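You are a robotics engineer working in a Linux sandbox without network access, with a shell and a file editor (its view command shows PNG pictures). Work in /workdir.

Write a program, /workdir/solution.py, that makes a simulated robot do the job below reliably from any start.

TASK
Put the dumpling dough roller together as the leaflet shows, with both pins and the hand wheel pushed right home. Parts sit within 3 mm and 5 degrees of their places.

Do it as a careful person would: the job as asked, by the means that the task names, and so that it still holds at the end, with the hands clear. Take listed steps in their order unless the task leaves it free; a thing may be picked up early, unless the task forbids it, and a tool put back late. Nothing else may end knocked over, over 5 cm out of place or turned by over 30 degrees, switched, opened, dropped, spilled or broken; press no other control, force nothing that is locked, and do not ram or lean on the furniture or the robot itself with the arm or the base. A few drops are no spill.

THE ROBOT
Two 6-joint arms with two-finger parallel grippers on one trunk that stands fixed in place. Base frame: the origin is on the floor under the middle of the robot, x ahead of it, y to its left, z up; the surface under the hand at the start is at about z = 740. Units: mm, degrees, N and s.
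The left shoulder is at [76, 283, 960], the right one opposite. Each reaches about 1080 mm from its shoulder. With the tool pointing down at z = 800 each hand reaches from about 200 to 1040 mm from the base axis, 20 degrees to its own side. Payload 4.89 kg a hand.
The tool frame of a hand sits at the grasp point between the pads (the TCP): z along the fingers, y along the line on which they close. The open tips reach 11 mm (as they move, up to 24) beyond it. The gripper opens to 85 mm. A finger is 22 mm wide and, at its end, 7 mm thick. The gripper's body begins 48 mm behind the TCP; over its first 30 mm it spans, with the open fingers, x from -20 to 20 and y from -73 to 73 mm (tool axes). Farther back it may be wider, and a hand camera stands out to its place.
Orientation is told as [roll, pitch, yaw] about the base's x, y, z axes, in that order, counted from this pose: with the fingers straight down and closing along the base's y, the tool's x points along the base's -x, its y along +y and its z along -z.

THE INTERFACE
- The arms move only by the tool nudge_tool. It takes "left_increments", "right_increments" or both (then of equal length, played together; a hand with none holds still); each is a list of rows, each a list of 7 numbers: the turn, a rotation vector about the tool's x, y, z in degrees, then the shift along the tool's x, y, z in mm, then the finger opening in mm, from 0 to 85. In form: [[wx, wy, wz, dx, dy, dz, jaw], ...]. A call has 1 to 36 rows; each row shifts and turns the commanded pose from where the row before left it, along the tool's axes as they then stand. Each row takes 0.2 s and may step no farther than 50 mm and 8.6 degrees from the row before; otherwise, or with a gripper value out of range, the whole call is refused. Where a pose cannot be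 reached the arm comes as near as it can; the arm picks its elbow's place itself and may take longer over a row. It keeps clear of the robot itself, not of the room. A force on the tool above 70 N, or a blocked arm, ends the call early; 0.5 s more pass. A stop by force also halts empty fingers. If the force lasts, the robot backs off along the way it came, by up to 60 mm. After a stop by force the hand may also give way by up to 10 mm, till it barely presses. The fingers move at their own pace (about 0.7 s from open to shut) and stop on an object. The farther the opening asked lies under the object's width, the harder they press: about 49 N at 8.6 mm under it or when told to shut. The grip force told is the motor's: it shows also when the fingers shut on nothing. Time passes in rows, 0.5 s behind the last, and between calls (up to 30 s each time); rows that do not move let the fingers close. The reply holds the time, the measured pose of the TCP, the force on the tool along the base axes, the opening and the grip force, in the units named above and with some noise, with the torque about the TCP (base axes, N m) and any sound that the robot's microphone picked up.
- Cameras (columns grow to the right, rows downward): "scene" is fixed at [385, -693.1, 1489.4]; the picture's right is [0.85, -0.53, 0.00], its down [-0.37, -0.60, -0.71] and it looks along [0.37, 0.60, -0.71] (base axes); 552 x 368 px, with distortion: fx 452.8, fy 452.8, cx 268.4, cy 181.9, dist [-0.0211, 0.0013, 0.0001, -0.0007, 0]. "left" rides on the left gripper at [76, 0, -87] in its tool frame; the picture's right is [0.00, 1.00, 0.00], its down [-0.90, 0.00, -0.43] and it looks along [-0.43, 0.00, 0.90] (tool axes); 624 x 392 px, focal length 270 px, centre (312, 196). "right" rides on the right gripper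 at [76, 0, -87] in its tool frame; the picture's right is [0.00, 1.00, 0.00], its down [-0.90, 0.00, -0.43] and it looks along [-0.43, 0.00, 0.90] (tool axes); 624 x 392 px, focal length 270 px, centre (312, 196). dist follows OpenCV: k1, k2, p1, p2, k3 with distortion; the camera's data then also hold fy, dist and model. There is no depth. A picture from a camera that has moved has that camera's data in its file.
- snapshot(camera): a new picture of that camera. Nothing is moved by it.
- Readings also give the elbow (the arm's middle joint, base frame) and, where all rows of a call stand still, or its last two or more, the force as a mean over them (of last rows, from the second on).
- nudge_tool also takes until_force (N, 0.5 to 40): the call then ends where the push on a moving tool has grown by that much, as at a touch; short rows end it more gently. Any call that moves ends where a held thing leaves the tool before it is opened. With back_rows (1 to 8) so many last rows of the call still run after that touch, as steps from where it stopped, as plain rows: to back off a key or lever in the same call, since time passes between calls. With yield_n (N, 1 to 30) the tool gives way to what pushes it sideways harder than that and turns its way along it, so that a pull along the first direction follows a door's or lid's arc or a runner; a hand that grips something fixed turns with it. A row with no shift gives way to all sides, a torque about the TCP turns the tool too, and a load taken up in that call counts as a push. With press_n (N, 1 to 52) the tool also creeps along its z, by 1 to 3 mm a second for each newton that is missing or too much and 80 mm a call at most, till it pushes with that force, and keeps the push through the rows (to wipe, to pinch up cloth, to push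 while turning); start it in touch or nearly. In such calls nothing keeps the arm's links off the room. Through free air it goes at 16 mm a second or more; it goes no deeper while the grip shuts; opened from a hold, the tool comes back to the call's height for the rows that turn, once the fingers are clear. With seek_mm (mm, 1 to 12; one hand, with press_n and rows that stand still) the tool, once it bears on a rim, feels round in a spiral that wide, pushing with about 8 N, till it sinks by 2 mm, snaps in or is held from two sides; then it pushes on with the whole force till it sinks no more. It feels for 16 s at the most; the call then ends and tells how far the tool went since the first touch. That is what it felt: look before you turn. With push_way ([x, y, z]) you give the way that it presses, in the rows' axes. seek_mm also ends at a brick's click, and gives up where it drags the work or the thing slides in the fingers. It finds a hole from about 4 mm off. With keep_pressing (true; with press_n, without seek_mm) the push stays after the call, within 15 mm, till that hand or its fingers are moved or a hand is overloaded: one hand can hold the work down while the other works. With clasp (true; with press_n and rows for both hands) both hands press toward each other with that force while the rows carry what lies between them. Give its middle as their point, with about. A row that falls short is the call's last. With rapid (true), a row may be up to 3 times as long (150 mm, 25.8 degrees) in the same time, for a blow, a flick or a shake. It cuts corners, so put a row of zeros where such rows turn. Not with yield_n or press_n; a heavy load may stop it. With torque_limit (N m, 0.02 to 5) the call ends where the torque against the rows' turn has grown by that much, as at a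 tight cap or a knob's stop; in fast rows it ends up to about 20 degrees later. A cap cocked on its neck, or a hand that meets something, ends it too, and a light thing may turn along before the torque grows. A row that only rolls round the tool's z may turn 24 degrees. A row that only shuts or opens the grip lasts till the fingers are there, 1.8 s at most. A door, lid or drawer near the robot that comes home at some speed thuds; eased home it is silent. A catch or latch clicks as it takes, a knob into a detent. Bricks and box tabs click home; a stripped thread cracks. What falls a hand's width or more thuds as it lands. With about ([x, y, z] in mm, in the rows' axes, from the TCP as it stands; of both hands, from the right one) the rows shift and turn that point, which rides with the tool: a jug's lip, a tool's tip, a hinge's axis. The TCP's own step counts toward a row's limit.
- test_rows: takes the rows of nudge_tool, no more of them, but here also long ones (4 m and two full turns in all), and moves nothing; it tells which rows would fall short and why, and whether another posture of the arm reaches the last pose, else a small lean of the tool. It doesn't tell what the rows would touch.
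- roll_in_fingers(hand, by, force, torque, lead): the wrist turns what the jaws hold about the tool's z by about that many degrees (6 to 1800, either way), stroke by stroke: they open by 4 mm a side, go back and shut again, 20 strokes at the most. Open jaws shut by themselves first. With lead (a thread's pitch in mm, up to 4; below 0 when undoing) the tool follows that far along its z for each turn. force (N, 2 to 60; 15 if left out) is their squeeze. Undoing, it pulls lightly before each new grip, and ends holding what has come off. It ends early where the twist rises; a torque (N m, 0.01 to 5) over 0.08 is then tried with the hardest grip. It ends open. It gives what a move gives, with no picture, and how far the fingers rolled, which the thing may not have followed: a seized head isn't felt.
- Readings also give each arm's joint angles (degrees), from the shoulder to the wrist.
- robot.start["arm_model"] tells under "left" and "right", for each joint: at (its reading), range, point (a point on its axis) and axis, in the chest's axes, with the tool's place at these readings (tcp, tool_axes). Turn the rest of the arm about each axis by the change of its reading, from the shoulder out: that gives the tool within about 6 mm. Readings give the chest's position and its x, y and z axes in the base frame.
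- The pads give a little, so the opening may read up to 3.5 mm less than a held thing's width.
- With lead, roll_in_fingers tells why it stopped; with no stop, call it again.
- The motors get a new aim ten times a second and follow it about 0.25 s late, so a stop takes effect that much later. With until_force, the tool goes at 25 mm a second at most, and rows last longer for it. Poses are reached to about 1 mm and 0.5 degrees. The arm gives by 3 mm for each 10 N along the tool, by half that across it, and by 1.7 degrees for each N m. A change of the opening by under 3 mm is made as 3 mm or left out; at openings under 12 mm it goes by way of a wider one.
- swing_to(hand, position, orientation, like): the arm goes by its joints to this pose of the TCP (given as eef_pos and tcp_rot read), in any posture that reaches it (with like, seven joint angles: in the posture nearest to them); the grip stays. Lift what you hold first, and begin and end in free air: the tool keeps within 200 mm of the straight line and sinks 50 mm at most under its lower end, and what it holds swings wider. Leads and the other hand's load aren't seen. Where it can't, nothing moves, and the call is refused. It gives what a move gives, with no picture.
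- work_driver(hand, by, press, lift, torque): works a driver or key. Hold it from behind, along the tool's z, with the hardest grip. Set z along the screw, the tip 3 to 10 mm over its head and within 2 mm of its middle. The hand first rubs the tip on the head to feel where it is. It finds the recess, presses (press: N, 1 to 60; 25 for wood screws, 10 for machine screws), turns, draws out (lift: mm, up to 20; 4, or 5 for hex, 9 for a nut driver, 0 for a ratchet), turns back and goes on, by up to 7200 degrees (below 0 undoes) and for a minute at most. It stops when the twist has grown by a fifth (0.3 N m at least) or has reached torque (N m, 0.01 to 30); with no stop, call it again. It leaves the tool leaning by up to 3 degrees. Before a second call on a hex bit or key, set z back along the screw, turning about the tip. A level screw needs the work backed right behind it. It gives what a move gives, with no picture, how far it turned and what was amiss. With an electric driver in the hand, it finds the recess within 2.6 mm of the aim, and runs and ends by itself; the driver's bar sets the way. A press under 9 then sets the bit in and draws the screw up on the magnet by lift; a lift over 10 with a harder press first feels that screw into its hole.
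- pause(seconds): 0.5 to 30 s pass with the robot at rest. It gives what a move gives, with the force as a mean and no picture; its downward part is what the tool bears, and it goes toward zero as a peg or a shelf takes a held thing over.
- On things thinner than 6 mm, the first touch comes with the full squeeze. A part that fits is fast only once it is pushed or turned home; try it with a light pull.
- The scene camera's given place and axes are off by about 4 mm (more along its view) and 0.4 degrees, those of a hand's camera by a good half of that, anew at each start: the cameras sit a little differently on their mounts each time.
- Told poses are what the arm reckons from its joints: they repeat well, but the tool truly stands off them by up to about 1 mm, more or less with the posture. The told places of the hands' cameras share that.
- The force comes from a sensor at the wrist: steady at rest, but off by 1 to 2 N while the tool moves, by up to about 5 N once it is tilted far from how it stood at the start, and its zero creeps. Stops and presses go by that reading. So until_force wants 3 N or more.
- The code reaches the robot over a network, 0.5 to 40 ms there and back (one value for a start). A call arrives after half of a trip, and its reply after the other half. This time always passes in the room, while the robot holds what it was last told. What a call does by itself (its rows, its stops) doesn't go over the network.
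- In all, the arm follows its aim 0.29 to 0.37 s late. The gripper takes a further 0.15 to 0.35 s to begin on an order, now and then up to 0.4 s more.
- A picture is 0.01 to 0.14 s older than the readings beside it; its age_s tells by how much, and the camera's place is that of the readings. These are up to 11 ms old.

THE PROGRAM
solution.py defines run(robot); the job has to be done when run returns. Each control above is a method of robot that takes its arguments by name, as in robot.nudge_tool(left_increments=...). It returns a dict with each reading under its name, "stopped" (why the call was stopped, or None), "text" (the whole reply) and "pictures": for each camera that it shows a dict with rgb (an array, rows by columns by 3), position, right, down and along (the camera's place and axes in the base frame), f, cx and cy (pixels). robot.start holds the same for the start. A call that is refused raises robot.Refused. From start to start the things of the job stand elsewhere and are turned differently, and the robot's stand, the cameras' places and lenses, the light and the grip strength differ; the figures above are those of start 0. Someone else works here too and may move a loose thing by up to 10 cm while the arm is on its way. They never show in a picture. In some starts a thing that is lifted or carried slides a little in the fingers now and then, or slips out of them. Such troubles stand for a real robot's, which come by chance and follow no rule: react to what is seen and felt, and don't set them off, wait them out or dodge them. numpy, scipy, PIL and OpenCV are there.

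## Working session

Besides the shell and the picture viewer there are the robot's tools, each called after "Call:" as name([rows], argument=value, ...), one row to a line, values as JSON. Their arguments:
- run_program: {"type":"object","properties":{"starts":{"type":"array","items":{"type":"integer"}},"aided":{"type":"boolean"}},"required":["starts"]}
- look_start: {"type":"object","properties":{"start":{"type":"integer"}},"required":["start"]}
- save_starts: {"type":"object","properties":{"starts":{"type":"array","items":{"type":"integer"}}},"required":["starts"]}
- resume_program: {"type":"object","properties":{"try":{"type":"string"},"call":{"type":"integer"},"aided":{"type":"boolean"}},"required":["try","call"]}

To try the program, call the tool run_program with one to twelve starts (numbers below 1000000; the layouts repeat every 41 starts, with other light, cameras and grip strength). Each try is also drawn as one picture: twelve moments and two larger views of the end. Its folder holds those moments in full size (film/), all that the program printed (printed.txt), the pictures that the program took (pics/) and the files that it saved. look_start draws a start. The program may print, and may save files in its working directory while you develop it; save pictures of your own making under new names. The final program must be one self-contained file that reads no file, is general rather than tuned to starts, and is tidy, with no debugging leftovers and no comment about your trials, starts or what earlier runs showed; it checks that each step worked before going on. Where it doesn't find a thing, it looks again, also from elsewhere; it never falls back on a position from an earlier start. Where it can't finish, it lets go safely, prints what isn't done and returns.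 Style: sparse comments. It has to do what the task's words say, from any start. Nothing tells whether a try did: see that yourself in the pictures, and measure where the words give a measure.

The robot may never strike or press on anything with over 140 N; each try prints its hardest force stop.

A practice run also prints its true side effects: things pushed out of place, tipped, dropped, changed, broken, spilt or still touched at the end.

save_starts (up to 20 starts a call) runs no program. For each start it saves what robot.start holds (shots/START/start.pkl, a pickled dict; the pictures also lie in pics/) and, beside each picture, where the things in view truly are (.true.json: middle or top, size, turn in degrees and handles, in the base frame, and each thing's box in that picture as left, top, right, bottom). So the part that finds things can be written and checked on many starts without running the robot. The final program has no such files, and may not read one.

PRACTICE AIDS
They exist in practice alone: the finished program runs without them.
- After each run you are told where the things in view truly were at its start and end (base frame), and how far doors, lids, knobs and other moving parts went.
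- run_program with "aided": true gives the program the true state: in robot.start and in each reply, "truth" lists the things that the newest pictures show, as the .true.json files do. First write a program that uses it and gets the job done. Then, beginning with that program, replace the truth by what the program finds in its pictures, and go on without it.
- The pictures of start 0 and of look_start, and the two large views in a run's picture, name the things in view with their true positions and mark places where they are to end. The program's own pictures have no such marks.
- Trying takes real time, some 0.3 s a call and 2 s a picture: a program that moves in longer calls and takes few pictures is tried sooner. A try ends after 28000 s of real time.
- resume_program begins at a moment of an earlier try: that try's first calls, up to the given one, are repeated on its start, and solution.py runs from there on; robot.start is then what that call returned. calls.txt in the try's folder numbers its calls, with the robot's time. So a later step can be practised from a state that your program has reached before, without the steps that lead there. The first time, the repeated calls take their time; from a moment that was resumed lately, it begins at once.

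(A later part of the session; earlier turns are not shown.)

```bash
cd /workdir; wc -l src/*.py dev/*.py; cat src/a_geom.py src/b_models.py
```

```text
  177 src/a_geom.py
   98 src/b_models.py
   90 src/c_kin.py
   53 src/d_arm.py
  437 src/e_see.py
  262 src/f_plan.py
   61 dev/base0.py
    9 dev/build.py
  101 dev/bundle.py
   55 dev/env.py
   17 dev/grip.py
   15 dev/hook.py
   22 dev/leaf.py
   23 dev/meas.py
   19 dev/mont.py
   11 dev/ov.py
   15 dev/plans.py
   74 dev/shapefit.py
   25 dev/surv.py
   15 dev/tab.py
   12 dev/truth.py
 1591 total
"""Assembles the dumpling dough roller with two arms and their hand cameras."""
import functools
import itertools

import cv2
import numpy as np
from scipy import ndimage
from scipy.spatial import ConvexHull
from scipy.spatial.transform import Rotation

X, Y, Z = np.eye(3)
HANDS = ("left", "right")


# ---------------------------------------------------------------- poses

def unit(v):
    return v / np.maximum(np.linalg.norm(v, axis=-1, keepdims=True), 1e-9)


def pose(p=(0, 0, 0), rot=np.eye(3)):
    T = np.eye(4)
    T[:3, :3], T[:3, 3] = rot, p
    return T


def shift(x=0.0, y=0.0, z=0.0):
    return pose((x, y, z))


def turn(axis, degrees):
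    return pose(rot=Rotation.from_rotvec(np.radians(degrees) * np.asarray(axis, float)).as_matrix())


def twist(v):
    """Pose from a shift (mm) and a rotation vector (degrees)."""
    return pose(v[:3], Rotation.from_rotvec(np.radians(v[3:])).as_matrix())


def untwist(T):
    return np.r_[T[:3, 3], np.degrees(Rotation.from_matrix(T[:3, :3]).as_rotvec())]


def inv(T):
    return pose(-T[:3, :3].T @ T[:3, 3], T[:3, :3].T)


def apply(T, pts):
    return np.asarray(pts, float) @ T[:3, :3].T + T[:3, 3]


def moved(T, by):
    return pose(T[:3, 3] + by, T[:3, :3])


def apart(A, B):
    v = untwist(inv(A) @ B)
    return np.linalg.norm(v[:3]), np.linalg.norm(v[3:])


def between(A, B, t):
    v = untwist(inv(A) @ B)
    return A @ twist(v * t)


def heading(v):
    return np.degrees(np.arctan2(v[1], v[0]))


def angle(a, b):
    return np.degrees(np.arccos(np.clip(unit(a) @ unit(b), -1, 1)))


def swing(a, b):
    """The least rotation that takes direction a to direction b."""
    return turn(unit(np.cross(a, b)), angle(a, b))


# ---------------------------------------------------------------- shapes

def box(xs, ys, zs):
    return np.array(list(itertools.product(xs, ys, zs)), float)


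def ring(axis, at, radius, centre=(0, 0), sides=24):
    t = (np.arange(sides) + 0.5) * 2 * np.pi / sides
    flat = np.c_[centre[0] + radius * np.cos(t), centre[1] + radius * np.sin(t)]
    return np.insert(flat, axis, at, axis=1)


def lathe(axis, profile, centre=(0, 0), sides=24):
    return np.vstack([ring(axis, at, r, centre, sides) for at, r in profile])


def prism(axis, ends, outline):
    return np.vstack([np.insert(np.array(outline, float), axis, at, axis=1) for at in ends])


def loop(pts):
    return np.vstack([pts, pts[:1]])


def oblong(axis, at, us, vs):
    return loop(prism(axis, [at], [(us[0], vs[0]), (us[1], vs[0]), (us[1], vs[1]), (us[0], vs[1])]))


def along_line(a, b, spacing):
    n = max(1, int(round(np.linalg.norm(b - a) / spacing)))
    return a + (np.arange(n)[:, None] + 0.5) / n * (b - a)


class Shape:
    """A union of convex solids, with points along its edges and along drawn lines."""

    def __init__(self, solids, lines=(), spacing=3.0):
        self.solids, planes, rows = [], [], []
        for pts in solids:
            hull = ConvexHull(pts)
            self.solids.append(pts[hull.vertices])
            planes.append(hull.equations[np.unique(hull.equations.round(4) + 0.0, axis=0, return_index=True)[1]])
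            normals = hull.equations[:, :3]
            for i, k in np.ndindex(hull.neighbors.shape):
                j = hull.neighbors[i, k]
                if i < j and normals[i] @ normals[j] < 0.9999:
                    a, b = pts[np.delete(hull.simplices[i], k)]
                    rows += [np.r_[p, unit(b - a), normals[i], normals[j]] for p in along_line(a, b, spacing)]
        self.planes = np.vstack(planes)
        self.first = np.cumsum([0] + [len(p) for p in planes[:-1]])
        self.corners = np.vstack(self.solids)
        self.low, self.high = self.corners.min(0), self.corners.max(0)
        self.middle = (self.low + self.high) / 2
        self.radius = np.linalg.norm(self.corners - self.middle, axis=1).max()
        rows = np.array(rows)
        self.skin = np.vstack([rows[:, :3], self.corners])
        p, t, n1, n2 = np.split(rows, 4, axis=1)
        sharp = (n1 * n2).sum(1) < 0.75
        # an edge of one solid is an edge of the union unless a neighbour continues it flush or buries it
        filled = sum(self.distance(p + 0.1 * (np.cos(a) * n1 + np.sin(a) * np.cross(t, n1))) < 0
                     for a in (np.arange(12) + 0.5) * np.pi / 6)
        keep = np.where(sharp, (filled != 6) & (filled < 12), filled <= 6)
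        drawn = np.array([np.r_[q, unit(b - a), np.zeros(6)] for line in lines
                          for a, b in zip(line, line[1:]) for q in along_line(a, b, spacing)]).reshape(-1, 12)
        self.points, self.tangents, self.side1, self.side2 = np.split(np.vstack([rows[keep], drawn]), 4, axis=1)
        self.sharp = np.r_[sharp[keep], np.ones(len(drawn), bool)]

    def distance(self, pts):
        """A lower bound of each point's distance; negative inside."""
        return np.maximum.reduceat(pts @ self.planes[:, :3].T + self.planes[:, 3], self.first, axis=1).min(1)

    def hides(self, eye, pts, margin=-0.15):
        start = self.planes[:, :3] @ eye + self.planes[:, 3] - margin
        rate = (pts - eye) @ self.planes[:, :3].T
        rate[np.abs(rate) < 1e-9] = 1e-9
        t = -start / rate
        enter = np.maximum.reduceat(np.where(rate < 0, t, 0), self.first, axis=1)
        leave = np.minimum.reduceat(np.where(rate > 0, t, 1), self.first, axis=1)
        return (np.maximum(enter, 0) < np.minimum(leave, 1)).any(1)

    def rim(self, eye):
        ray = eye - self.points
        return (ray * self.side1).sum(1) * (ray * self.side2).sum(1) < 0

    def inside(self):
        pts = np.random.default_rng(0).uniform(self.low, self.high, (4000, 3))
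        return pts[self.distance(pts) < 0][:70]

    def sparse(self):
        return np.vstack([self.inside[:30], self.skin[::len(self.skin) // 250 + 1]])

    def beside(self, T):
        """Points just outside the footprint of the shape when it stands at T."""
        corners, back = apply(T, self.corners), inv(T)
        pts = np.random.default_rng(0).uniform(corners.min(0) - (14, 14, 0), corners.max(0) + (14, 14, 0), (3000, 3))
        pts = pts[self.distance(apply(back, pts)) < 14]
        return pts[~self.hides(apply(back, 1e5 * Z), apply(back, pts - 300 * Z), 4.0)][:70]


# ---------------------------------------------------------------- the parts, each turned as it is built in
# Frame axes: x toward the hand wheel, y away from the label, z up.

def frame_shape():
    solids = [box((-70, 70), (-75, 75), (0, 8))]
    solids += [box((-70, 70), (s * 30.5, s * 75), (8, 11)) for s in (-1, 1)]
    lines = [oblong(2, 11.0, (-45, 45), (-72, -42.3))]
    for sx in (-1, 1):
        solids.append(box((sx * 43.2, sx * 70), (-30.5, 30.5), (8, 11)))
        solids.append(box((sx * 47.3, sx * 65), (-37.9, 37.9), (11, 50)))
        solids.append(box((sx * 47.3, sx * 65), (-16.75, 16.75), (50, 55.7)))
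        for sy in (-1, 1):
            solids.append(box((sx * 51, sx * 65), (sy * 16.75, sy * 37.9), (50, 146.7)))
            solids.append(box((sx * 47.3, sx * 51), (sy * 16.75, sy * 27.2), (50, 146.7)))
            solids.append(box((sx * 47.3, sx * 51), (sy * 33, sy * 37.9), (50, 146.7)))
            lines += [loop(ring(1, sy * y, 4.8, (sx * 56.2, 134.8), 10)) for y in (16.75, 37.9)]
    return Shape(solids, lines)


def block_shape(height, seats, hole=None):
    """Seats: -1 for a half-round seat below, 1 for one on top."""
    h = height / 2
    solids = [box((-12.4, 12.4), (s * 7.5, s * 15.9), (-h, h)) for s in (-1, 1)]
    solids += [box((sx * 9.9, sx * 12.4), (sy * 15.9, sy * 20.8), (-h, h)) for sx in (-1, 1) for sy in (-1, 1)]
    arc = np.radians([0, 36, 72, 108, 144, 180])
    for a, b in zip(arc, arc[1:]):
        solids.append(prism(0, (-12.4, 12.4), [(7.5 * np.cos(t), s * (h - 7.5 * np.sin(t) * (s in seats)))
                                               for t in (a, b) for s in (-1, 1)]))
    lines = [loop(ring(1, y, 4.9, (0, hole), 10)) for y in (-15.9, 15.9) if hole is not None]
    return Shape(solids, lines, spacing=2.0)


def roller_shape(square):
    solids = [lathe(0, [(-41.6, 21), (41.6, 21)], sides=32), lathe(0, [(-82, 20.5), (-72, 20.5)]),
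              lathe(0, [(-72, 7), (-41.6, 7)], sides=16), lathe(0, [(41.6, 7), (74.5 if square else 70, 7)], sides=16)]
    if square:
        solids.append(np.vstack([box((74.5, 97.5), (-5, 5), (-5, 5)), box([100], (-3.5, 3.5), (-3.5, 3.5))]))
    return Shape(solids)


def pin_shape():
    shape = Shape([lathe(1, [(-54.5, 11.7), (-28.5, 11.7)]), lathe(1, [(-28.5, 4), (47, 4), (54.5, 2)], sides=16)], spacing=2.0)
    shape.inside = box([0], np.arange(-25, 52, 2), [0])
    return shape


def tray_shape():
    def outline(z, inset):
        x, y = 42.5 - inset, 29 - inset
        return [(x, y, z), (-x, y, z), (-x, -y, z), (x, -y, z)]

    rims = np.array([outline(-12, 1.2), outline(11, 0), outline(11, 2.5), outline(-12, 3.7)])
    walls = [rims[:, [k, k - 1]].reshape(-1, 3) for k in range(4)]
    return Shape(walls + [np.array(outline(-12, 3.7) + outline(-10, 3.6))])


def plate_shape(window):
    lo, hi = window
    return Shape([box((-50, 50), (-2, 2), (-59, lo)), box((-50, 50), (-2, 2), (hi, 59))]
                 + [box((s * 41, s * 50), (-2, 2), (lo, hi)) for s in (-1, 1)])


def wheel_shape():
    handle = lathe(0, [(7.4, 5.8), (42, 8.8), (48.5, 8), (51.5, 5)], (0, -43), 16)
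    hole = [oblong(0, x, (-5.5, 5.5), (-5.5, 5.5)) for x in (-10.5, 10.5)]
    return Shape([lathe(0, [(-4.5, 59.5), (7.4, 59.5)], sides=48), lathe(0, [(-10.5, 15), (10.5, 15)]), handle], hole)


def board_shape(holders=()):
    return Shape([box((-125, 125), (-155, 155), (0, 7))]
                 + [box((x - dx, x + dx), (y - dy, y + dy), (7, top)) for x, y, dx, dy, top in holders], spacing=6.0)


def leaflet_shape():
    return Shape([prism(0, (-210, 210), [(-96, 0), (50, 268), (94, 0)])], spacing=8.0)


ROLLER_HOLDERS = [(x, y, 4, 13, 37) for x in (-63, 45.5) for y in (35, 115)]
OTHER_HOLDERS = ([(x, y, 9, 3, 27) for x in (40, 98) for y in (-113, -63.5)] + [(x, -137, 5, 5, 15) for x in (40, 98)]
                 + [(x, y, 6, 7.5, 27) for x in (-100, -30) for y in (0, 90)] + [(55, y, 13, 6, 47) for y in (52, 118)])
SHAPES = {"frame": frame_shape(), "tray": tray_shape(), "low": block_shape(16, [1]),
          "tall": block_shape(44, [-1, 1]), "drilled": block_shape(30, [-1], 3.8),
          "square": roller_shape(True), "plain": roller_shape(False), "pin": pin_shape(),
          "yellow": plate_shape((-20.5, -9.7)), "green": plate_shape((-29.5, -0.8)), "wheel": wheel_shape(),
          "leaflet": leaflet_shape(),
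          "board": board_shape(), "left board": board_shape(ROLLER_HOLDERS), "right board": board_shape(OTHER_HOLDERS)}
TABLE = 740.0


class Thing:
    def __init__(self, kind, T):
        self.kind, self.T, self.shape, self.score, self.built = kind, T, SHAPES[kind], 0.0, False

    @property
    def middle(self):
        return apply(self.T, self.shape.middle)
```

```bash
cd /workdir; cat src/c_kin.py src/d_arm.py src/f_plan.py
```

```text
# ---------------------------------------------------------------- arms and hands

UPPER_ARM, FOREARM, WRIST_SIDE, WRIST_STEP, WRIST_TO_TCP = 425.0, 392.2, 134.0, 100.0, 242.0
JOINT_LOW = np.array([-100.0, -45, 8, 20, 22, -168])
JOINT_HIGH = np.array([100.0, 105, 155, 215, 158, 168])
DOWN = pose(rot=np.diag([-1.0, 1, -1]))
CAMERA = pose((76, 0, -87), Rotation.from_matrix([[0, -0.9026, -0.4305], [1, 0, 0], [0, -0.4305, 0.9026]]).as_matrix())


class Chain:
    """Closed-form kinematics of one arm, elbow up. Joint angles are in degrees."""

    def __init__(self, base):
        self.base, self.side = np.array(base, float), np.sign(base[1])

    def joints(self, T):
        """Joint angles for a pose or a stack of poses; NaN out of reach."""
        x, z = T[..., :3, 0], T[..., :3, 2]
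        w = T[..., :3, 3] - WRIST_TO_TCP * z - self.base
        with np.errstate(invalid="ignore"):
            yaw = np.arctan2(w[..., 1], w[..., 0]) + np.arcsin(self.side * WRIST_SIDE / np.hypot(w[..., 0], w[..., 1]))
            out = np.stack([np.cos(yaw), np.sin(yaw), 0 * yaw], -1)
            across = np.cross(Z, out)
            step = unit(np.cross(z, across))
            w = w - WRIST_STEP * step
            r, h = (w * out).sum(-1), w[..., 2]
            elbow = np.arccos((r * r + h * h - UPPER_ARM ** 2 - FOREARM ** 2) / (2 * UPPER_ARM * FOREARM))
            lift = np.arctan2(r, h) - np.arctan2(FOREARM * np.sin(elbow), UPPER_ARM + FOREARM * np.cos(elbow))
            pitch = lift + elbow + np.arctan2(step[..., 2], (step * out).sum(-1))
            swivel = np.arccos(-self.side * (z * across).sum(-1))
        roll = self.side * np.arctan2((np.cross(step, x) * z).sum(-1), -(step * x).sum(-1))
        return np.degrees(np.stack([-self.side * yaw, lift, elbow, pitch, swivel, roll], -1))

    def links(self, q):
        """The elbow, the two wrist points and the tool pose."""
        yaw, lift, elbow, pitch, swivel, roll = np.radians(q)
        out = np.array([np.cos(yaw), -self.side * np.sin(yaw), 0])
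        across = np.cross(Z, out)
        a = self.base + UPPER_ARM * (np.sin(lift) * out + np.cos(lift) * Z)
        b = a + FOREARM * (np.sin(lift + elbow) * out + np.cos(lift + elbow) * Z)
        step = np.cos(pitch - lift - elbow) * out + np.sin(pitch - lift - elbow) * Z
        c = b - self.side * WRIST_SIDE * across
        z = np.sin(swivel) * np.cross(across, step) - self.side * np.cos(swivel) * across
        x = -np.cos(roll) * step + self.side * np.sin(roll) * np.cross(z, step)
        return a, b, c, pose(c + WRIST_STEP * step + WRIST_TO_TCP * z, np.c_[x, np.cross(z, x), z])

    def tool(self, q):
        return self.links(q)[3]

    def balls(self, q):
        """Centres and radii of balls that cover the forearm and the wrist."""
        a, b, c, T = self.links(q)
        wrist = apply(T, (0, 0, -WRIST_TO_TCP))
        centres = np.vstack([np.linspace(a, b, 8), np.linspace(b + 0.25 * (b - c), c, 4),
                             np.linspace(c + 0.3 * (c - wrist), wrist, 4), apply(T, [(0, 0, -200), (0, 0, -270)])])
        return centres, np.r_[np.full(8, 55.0), np.full(10, 50.0)]

    def strain(self, T):
        """A cost that grows toward the ends of the joint ranges and is infinite beyond them."""
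        q = self.joints(T)
        slack = np.nan_to_num(np.minimum(q - JOINT_LOW, JOINT_HIGH - q), nan=-1.0)
        cost = (np.clip(1 - slack / [10, 10, 25, 15, 20, 12], 0, 1) ** 2).sum(-1) * 2
        return np.where((slack > 0).all(-1), cost, np.inf)


def tip_reach(opening):
    """How far the finger tips stand beyond the TCP."""
    return np.sqrt(56.0 ** 2 - (opening / 2 - 7) ** 2) - 32.2


def hand_shape(opening, built={}):
    opening = int(round(np.clip(opening, 0, 85)))
    if opening not in built:
        y, tip = opening / 2, tip_reach(opening)
        corner = np.interp(opening, (0, 25, 58, 85), (61, 66, 69, 71)), np.interp(opening, (0, 25, 85), (-60, -66, -86))
        solids = [prism(0, (-16, 16), [(s * a, b) for s in (-1, 1) for a, b in ((19, -48), (43, -78), (38, -100))]),
                  lathe(2, [(-99, 38), (-200, 38)], sides=12), box((-55, -29), (-16, 16), (-121, -84)),
                  apply(CAMERA, box((-13, 13), (-14, 14), (-26, -1))),
                  prism(1, (-5, 5), [(36, -116), (36, -127), (72, -111), (68, -102)])]
        for s in (-1, 1):
            solids.append(box((-11, 11), (s * y, s * (y + 7.3)), (tip - 37.5, tip)))
            solids.append(box((-8, 8), (s * (y + 7.3), s * (y + 14)), (tip - 42, tip - 6.5)))
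            joints = [(y + 5.7, tip - 46), (13.2, -78)]
            solids.append(np.vstack([ring(0, x, 6.2, (s * a, b), 8) for x in (-19.5, 19.5) for a, b in joints]))
            outer = [(y + 6, tip - 41), (y + 30, tip - 43), (y + 33, tip - 50), corner, (corner[0] - 3, corner[1] - 9), (38, -90)]
            solids.append(prism(0, (-14, 14), [(s * a, b) for a, b in outer]))
        built[opening] = Shape(solids, spacing=6.0)
    return built[opening]


class Arm:
    """One arm. `aim` is where its tool stands when nothing pushes on it; rows are reckoned from there."""

    def __init__(self, robot, hand):
        self.robot, self.hand = robot, hand
        self.side = 1 if hand == "left" else -1
        self.chain = Chain(np.add(robot.start["chest position"], (60, 420 * self.side, 0)))
        self.mount, self.calibrated = np.eye(4), False
        self.tone = table_tone(robot.start["pictures"][hand]["rgb"])
        self.read(robot.start)
        self.aim, self.jaw, self.load = self.pose, 85.0, None

    def read(self, reply):
        def get(name):
            return np.array(reply[f"{self.hand}_{name}"], float)

        self.pose = pose(get("eef_pos"), Rotation.from_euler("xyz", get("tcp_rot"), degrees=True).as_matrix()) @ DOWN
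        self.force, self.width, self.stopped = get("wrist_force"), float(get("width")), reply["stopped"]

    def go(self, *poses, jaw=None, step=45.0, rest=1, free=True, **options):
        """Moves along straight lines through the poses. False where the move was stopped or fell short."""
        self.jaw = float(np.clip(self.jaw if jaw is None else jaw, 0, 85))
        track = [self.aim]
        for goal in poses:
            start = track[-1]
            mm, degrees = apart(start, goal)
            n = int(max(mm / step, degrees / min(8.0, step / 3))) + 1
            track += [between(start, goal, (k + 1) / n) for k in range(n)]
        if poses and apart(*track[-2:])[0] > 15:
            track.insert(-1, between(*track[-2:], 0.75))
        track += track[-1:] * rest
        for k in range(0, len(track) - 1, 36):
            part = track[k:k + 37]
            rows = [np.r_[np.roll(untwist(inv(a) @ b), 3), self.jaw].tolist() for a, b in zip(part, part[1:])]
            self.read(self.robot.nudge_tool(**{f"{self.hand}_increments": rows}, **options))
            mm, degrees = apart(part[-1], self.pose)
            if self.stopped or free and (mm > 15 or degrees > 6):
                self.aim = self.pose
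                return False
        self.aim = track[-1]
        if free:
            self.aim = between(self.aim, self.pose, 0.5 if mm < 1.5 and degrees < 1 else 1)
        return True

    def sweep(self, start, goal):
        """The poses on the way that turns every joint evenly."""
        a, b = self.chain.joints(start), self.chain.joints(goal)
        if not np.isfinite(a + b).all():
            return [between(start, goal, t) for t in np.linspace(0, 1, 12)[1:]]
        n = int(max(apart(start, goal)[0] / 36, np.abs(a - b).max() / 7, apart(start, goal)[1] / 7)) + 1
        return [self.chain.tool(q) for q in np.linspace(a, b, n + 1)[1:-1]] + [goal]


# ---------------------------------------------------------------- seats and grips

POST_TOP = 146.7


class Seat:
    """Where a part ends in the frame's axes, and the way it goes in."""

    def __init__(self, name, kind, at, way=-Z, travel=None, shorts=(0,)):
        self.name, self.kind, self.T, self.way, self.shorts = name, kind, pose(at), way, shorts
        self.travel = travel or POST_TOP + 9 - at[2] - SHAPES[kind].low[2]
        self.part = None


def seats():
    def pair(name, kind, y, z, *args, **options):
        return [Seat(f"{name} on the {side} side", kind, (x, y, z), *args, **options) for side, x in (("gear", -56.2), ("wheel", 56.2))]

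    slides = (0, 4, 8, 12, 16, 20, 25)
    return [Seat("flour tray", "tray", (0, 0, 20)), *pair("low block", "low", 0, 63.7, shorts=slides),
            Seat("square-ended roller", "square", (0, 0, 71.2)), *pair("tall block", "tall", 0, 93.7, shorts=slides[:3]),
            Seat("plain roller", "plain", (0, 0, 115.2)), *pair("drilled block", "drilled", 0, 130.7, shorts=slides[:4]),
            *pair("pin", "pin", -9.4, 134.8, Y, 92, (0, 6, 12)), Seat("green plate", "green", (0, 30.1, 109), shorts=slides[:3]),
            Seat("yellow plate", "yellow", (0, -30.1, 109), shorts=slides[:3]), Seat("hand wheel", "wheel", (85, 0, 71.2), -X, 35, (0, 4, 8, 11))]


def ways_round(kind):
    """The turns of a part that leave it right in its seat, each with a cost."""
    if kind in ("plain", "pin"):
        return [(turn(X if kind == "plain" else Y, a), 0) for a in range(-60, 61, 20)]
    if kind in ("square", "wheel"):
        return [(turn(X, a), 2.0 * (kind == "wheel" and a != 0)) for a in (0, 90, 180, 270)]
    return [(S, 0) for S in SYMMETRIES[kind]]


def upright(thing):
    """Renames the roll of a round part so that its z points up as far as its symmetry allows."""
    if thing.kind in ("plain", "square", "pin"):
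        rolls = [thing.T @ turn(Y if thing.kind == "pin" else X, a) for a in range(0, 360, 90 if thing.kind == "square" else 2)]
        thing.T = max(rolls, key=lambda T: T[2, 2])


@functools.cache
def grips(kind):
    """Tool poses in the part's axes, with the part's width there and a cost."""
    found, half = [], SHAPES[kind].high

    def add(tips, closing, approach, width, cost):
        for y in (closing, -closing):
            found.append((pose(tips - tip_reach(width) * approach, np.c_[np.cross(y, approach), y, approach]), width, cost))

    def lean(axis, degrees, v):
        return turn(axis, degrees)[:3, :3] @ v

    if kind in BLOCKS:
        for k, degrees in itertools.product(range(3), range(0, 360, 15)):
            closing, approach = np.eye(3)[k], lean(np.eye(3)[k], degrees, np.eye(3)[k - 1])
            surface = (half / np.maximum(np.abs(approach), 1e-6)).min()
            for depth, cost in ((17, 0.0), (12, 0.15), (9, 0.6)) if k == 0 else ((surface + 4, 0.3), (surface - 2, 0.8)):
                add((depth - surface) * approach, closing, approach, 2 * half[k], cost)
    elif kind in ("square", "plain"):
        for roll, tilt, (depth, cost) in itertools.product(range(-75, 76, 15), (0, -15, 15, -30, 30), ((12, 0), (7, 0.5))):
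            approach = lean(X, roll, lean(Y, tilt, -Z))
            add(depth * approach - 3 * X, lean(X, roll, Y), approach, 42, cost)
    elif kind == "pin":
        for roll, tilt, (depth, cost) in itertools.product(range(-40, 41, 20), (0, -15, 15, -30, 30, 45, 60), ((9, 0), (6, 0.2), (3, 1.0))):
            approach = lean(Y, roll, lean(X, tilt, -Z))
            add(depth * approach - 43 * Y, lean(Y, roll, X), approach, 23.4, cost)
    elif kind == "tray":
        for x, tilt, flip in itertools.product((0, -6, 6, -11, 11, -16, 16), (0, -10, 10), (1, -1)):
            add(np.array([x, 0, -3.0 * flip]), Y, lean(Y, tilt, -Z * flip), 57, abs(x) / 20)
        for roll in range(30, 331, 30):
            add(np.array([0, 0, 0.0]), Y, lean(Y, roll, -Z), 57, 3) if roll % 90 else None
    elif kind == "wheel":
        for roll in range(0, 360, 15):
            approach = lean(X, roll, -Z)
            for radius, cost in ((36, 0), (43, 0.4)):
                add(1.5 * X - radius * approach, X, approach, 12, cost)
        for roll, tilt in itertools.product(range(0, 180, 30), (0, -25, 25, -50, 50)):
            approach = lean(X, roll, lean(Y, tilt, -X))
            add(np.array([39, 0, -43]) + 13 * approach, lean(X, roll, Y), approach, 17, 2.5)
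    else:
        for x, tilt in itertools.product((0, -18, 18, -30, 30), range(-75, 76, 15)):
            add(np.array([x, 0, 59 - 22 * np.cos(np.radians(tilt))]), Y, lean(Y, tilt, -Z), 4, abs(x) / 40 + abs(tilt) / 100)
    return [np.array(column) for column in zip(*found)]


# ---------------------------------------------------------------- room to move

def nearest(shape, T, thing, limit):
    """The distance between a shape at T and a thing, or `limit` if it is at least that."""
    if np.linalg.norm(apply(T, shape.middle) - thing.middle) > shape.radius + thing.shape.radius + limit:
        return limit
    across = inv(T) @ thing.T
    for a, b, M in ((shape, thing.shape, across), (thing.shape, shape, inv(across))):
        pts = apply(M, b.skin)
        pts = pts[((pts > a.low - limit) & (pts < a.high + limit)).all(1)]
        if len(pts):
            limit = min(limit, a.distance(pts).min())
    return limit


def has_room(shape, T, things, margin):
    return (apply(T, shape.corners)[:, 2].min() > TABLE + margin
            and all(nearest(shape, T, t, need) >= need for t in things for need in [max(margin, 12 * (t.kind == "leaflet"))]))


def arm_has_room(arm, T, things):
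    if not np.isfinite(arm.chain.strain(T)) or T[1, 3] * arm.side < -340:
        return False
    centres, radii = arm.chain.balls(arm.chain.joints(T))
    return (centres[:, 2] - radii).min() > TABLE + 12 and all(
        (t.shape.distance(apply(inv(t.T), centres)) - radii).min() > 12 for t in things if t.shape.radius > 60)


def line_is_free(arm, a, b, opening, things, margin, every=14):
    steps = np.linspace(0, 1, int(apart(a, b)[0] / every) + 2)
    return (all(has_room(hand_shape(opening), between(a, b, t), things, margin) for t in steps)
            and all(arm_has_room(arm, T, things) for T in (a, b)))


def route(arm, goal, things, load=None):
    """Poses that lead up, across and down to the goal, or None. `load` is a shape and its pose in the hand."""
    bodies = [(hand_shape(opening), np.eye(4)) for opening in {round(arm.width), round(arm.jaw)}] + ([load] if load else [])

    def free(poses, easy_ends):
        for T in poses:
            away = min(np.linalg.norm(T[:3, 3] - end[:3, 3]) for end in easy_ends)
            margin = min(20, away / 6 - 2)
            if away > 8 and not (arm_has_room(arm, T, things) and all(has_room(s, T @ at, things, margin) for s, at in bodies)):
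                return False
        return True

    def exits(T):
        rise = max(0, TABLE + 190 - min(apply(T @ at, s.corners)[:, 2].min() for s, at in bodies))
        inward = unit((arm.chain.base - T[:3, 3]) * (1, 1, 0))
        for up, back in ((1, 0), (1, 40), (1, 90), (1, 160), (0.5, 0), (0.5, 60), (0.5, 160), (1.5, 100), (0, 0)):
            for lead in (0, 40) if back else (0,):
                corner = moved(T, min(lead, rise) * Z)
                top = moved(T, up * rise * Z + back * inward)
                way = [between(a, b, t) for a, b in ((T, corner), (corner, top)) for t in np.linspace(0, 1, int(apart(a, b)[0] / 25) + 2)[1:]]
                if arm.chain.strain(top) < arm.chain.strain(T) + 1.2 and free(way, [T]):
                    yield [corner, top] if lead else [top]
                    break

    ends = arm.aim, goal
    if apart(*ends)[0] < 70 and apart(*ends)[1] < 30 and free([between(*ends, t) for t in (0.25, 0.5, 0.75)], ends):
        return [goal]
    outs, ins = (list(itertools.islice(exits(T), 3)) for T in ends)
    hubs = [[]] + [[shift(x, y * arm.side, 1120) @ DOWN] for x, y in ((560, 250), (500, 50), (520, 480))]
    for hub, out, into in itertools.product(hubs, outs, ins):
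        stops = [out[-1], *hub, into[-1]]
        across = [T for a, b in zip(stops, stops[1:]) for T in arm.sweep(a, b)]
        if free(across, ends):
            return out + across + into[-2::-1] + [goal]
    return None


# ---------------------------------------------------------------- choosing arms and grips

BACK_OFF = 45.0


def check_pick(arm, part, G, width, things):
    """The cost and the finger opening for taking (or setting down) a part like this, or None."""
    T = part.T @ G
    if not arm_has_room(arm, moved(T, 30 * Z), things) or nearest(hand_shape(width + 8), T, part, 1.0) < 1.0:
        return None
    for spare, margin, cost in ((16, 2.5, 0), (10, 1.5, 0.7), (6, 0.7, 2.5)):
        if line_is_free(arm, T, T @ shift(z=-BACK_OFF), min(85, width + spare), things, margin):
            return cost, min(85, width + spare)
    return None


def check_seat(arm, seat, home, way, G, width, things):
    """The cost, how far short of home the part is let go, and the pose to withdraw to; or None."""
    hover = moved(home, -seat.travel * way)
    if not has_room(SHAPES[seat.kind], hover, [t for t in things if not t.built and t.kind != "frame"], 2):
        return None
    for short in seat.shorts:
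        part = Thing(seat.kind, moved(home, -short * way))
        T = part.T @ G
        if has_room(hand_shape(width + 5), T, things, 1.2):
            for back in (T @ shift(z=-BACK_OFF), moved(T, 60 * Z)):
                if (line_is_free(arm, T, back, width + 5, things, 1.0) and line_is_free(arm, T, back, width + 5, [part], 0.3)
                        and line_is_free(arm, T, hover @ G, width, things, 1.2)):
                    return short / 8, short, inv(T) @ back
            return None
    return None


def spare_places(kind, things, top):
    """Poses in which a part can be laid on free table between the arms."""
    rests = [turn(Y, 11), turn(Y, -90)] if kind == "wheel" else [turn(X, -6)] if kind == "pin" else RESTS.get(kind, [UPRIGHT])
    if kind in ("yellow", "green"):
        return []
    spots = np.array([(x, y, TABLE + 5) for x in range(420, 900, 25) for y in range(-400, 401, 25)], float)
    room = np.min([t.shape.distance(apply(inv(t.T), spots)) for t in things], axis=0)
    room = np.minimum(room, [cv2.pointPolygonTest(top.astype(np.float32), (x, y), True) for x, y, _ in spots]) - SHAPES[kind].radius
    worth = np.where(room > 12, np.minimum(room, 70) - np.hypot(spots[:, 0] - 600, spots[:, 1]) / 6, -np.inf)
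    places = []
    while len(places) < 3 and np.isfinite(worth.max()):
        places.append(spots[worth.argmax()])
        worth[np.linalg.norm(spots - places[-1], axis=1) < 130] = -np.inf
    return [shift(*p[:2]) @ turn(Z, yaw) @ resting(kind, rest) for p in places for yaw in range(0, 360, 30) for rest in rests]


class Move:
    """One carry: with this arm and grip, to a seat or (with `short` None) to a place on the table."""

    def __init__(self, arm, G, width, opening, target, short=None, back=None):
        self.arm, self.G, self.width, self.opening, self.target, self.short, self.back = arm, G, width, opening, target, short, back


def plan(arms, part, seat, home, way, things, top, failed=()):
    """The cheapest chain of carries that takes the part to its seat: its cost and its moves."""
    G, widths, grip_costs = grips(part.kind)
    things = [t for t in things if t is not part]
    ends = ways_round(part.kind)
    states = np.array([part.T] + [home @ S for S, _ in ends] + spare_places(part.kind, things, top))
    goals, relays = slice(1, 1 + len(ends)), slice(1 + len(ends), None)
    tools = states[:, None] @ G
    tilt = np.degrees(np.arccos(np.clip(-tools[..., 2, 2], -1, 1)))
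    lowest = np.stack([(tools[:, g, 2] @ np.c_[hand_shape(w + 6).corners, np.ones(len(hand_shape(w + 6).corners))].T).min(1)
                       for g, w in enumerate(widths)], 1)
    base = np.where((lowest > TABLE + 0.7) & (tilt < 100), (tilt / 45) ** 2 + grip_costs / 2, np.inf)
    base[goals] += np.array([c for _, c in ends])[:, None]
    away = tools @ shift(z=-BACK_OFF)
    away[goals] = tools[goals] - pose(seat.travel * way) + np.eye(4)
    costs = np.array([base + np.maximum(arm.chain.strain(tools), arm.chain.strain(away)) for arm in arms])
    for arm, T in failed:
        costs[arms.index(arm), 0] += 3 * (np.abs(tools[0] - T)[:, :3] / (0.3, 0.3, 0.3, 8) < 1).all((1, 2))
    checked = {}
    while True:
        onward = [costs[:, goals].min(1)]
        values = []
        for _ in range(2 if len(states) > relays.start else 0):
            values.append((costs[:, relays] + onward[-1][:, None]).min((0, 2)) + 5)
            onward.append((costs[:, relays] + values[-1][:, None]).min(1))
        totals = costs[:, 0] + np.array(onward)
        hops, a, g = np.unravel_index(totals.argmin(), totals.shape)
        if not np.isfinite(totals.min()) or len(checked) > 2500:
            return np.inf, []
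        chain = [(a, 0, g)]
        for level in range(hops - 1, -1, -1):
            s = relays.start + (costs[a, relays, g] + values[level]).argmin()
            chain.append((a, s, g))
            a, g = np.unravel_index((costs[:, s] + onward[level]).argmin(), (len(arms), len(G)))
            chain.append((a, s, g))
        chain.append((a, 1 + costs[a, goals, g].argmin(), g))
        fresh = [cell for cell in chain[-1:] + chain[:-1] if cell not in checked]
        if not fresh:
            return totals.min(), [Move(arms[a], G[g], widths[g], checked[a, s, g][1], states[end[1]], *(checked[end][1:] if end is chain[-1] else ()))
                                  for (a, s, g), end in zip(chain[::2], chain[1::2])]
        a, s, g = cell = fresh[0]
        if goals.start <= s < goals.stop:
            checked[cell] = check_seat(arms[a], seat, states[s], way, G[g], widths[g], things)
        else:
            checked[cell] = check_pick(arms[a], Thing(part.kind, states[s]), G[g], widths[g], things)
        costs[cell] += checked[cell][0] if checked[cell] else np.inf
```

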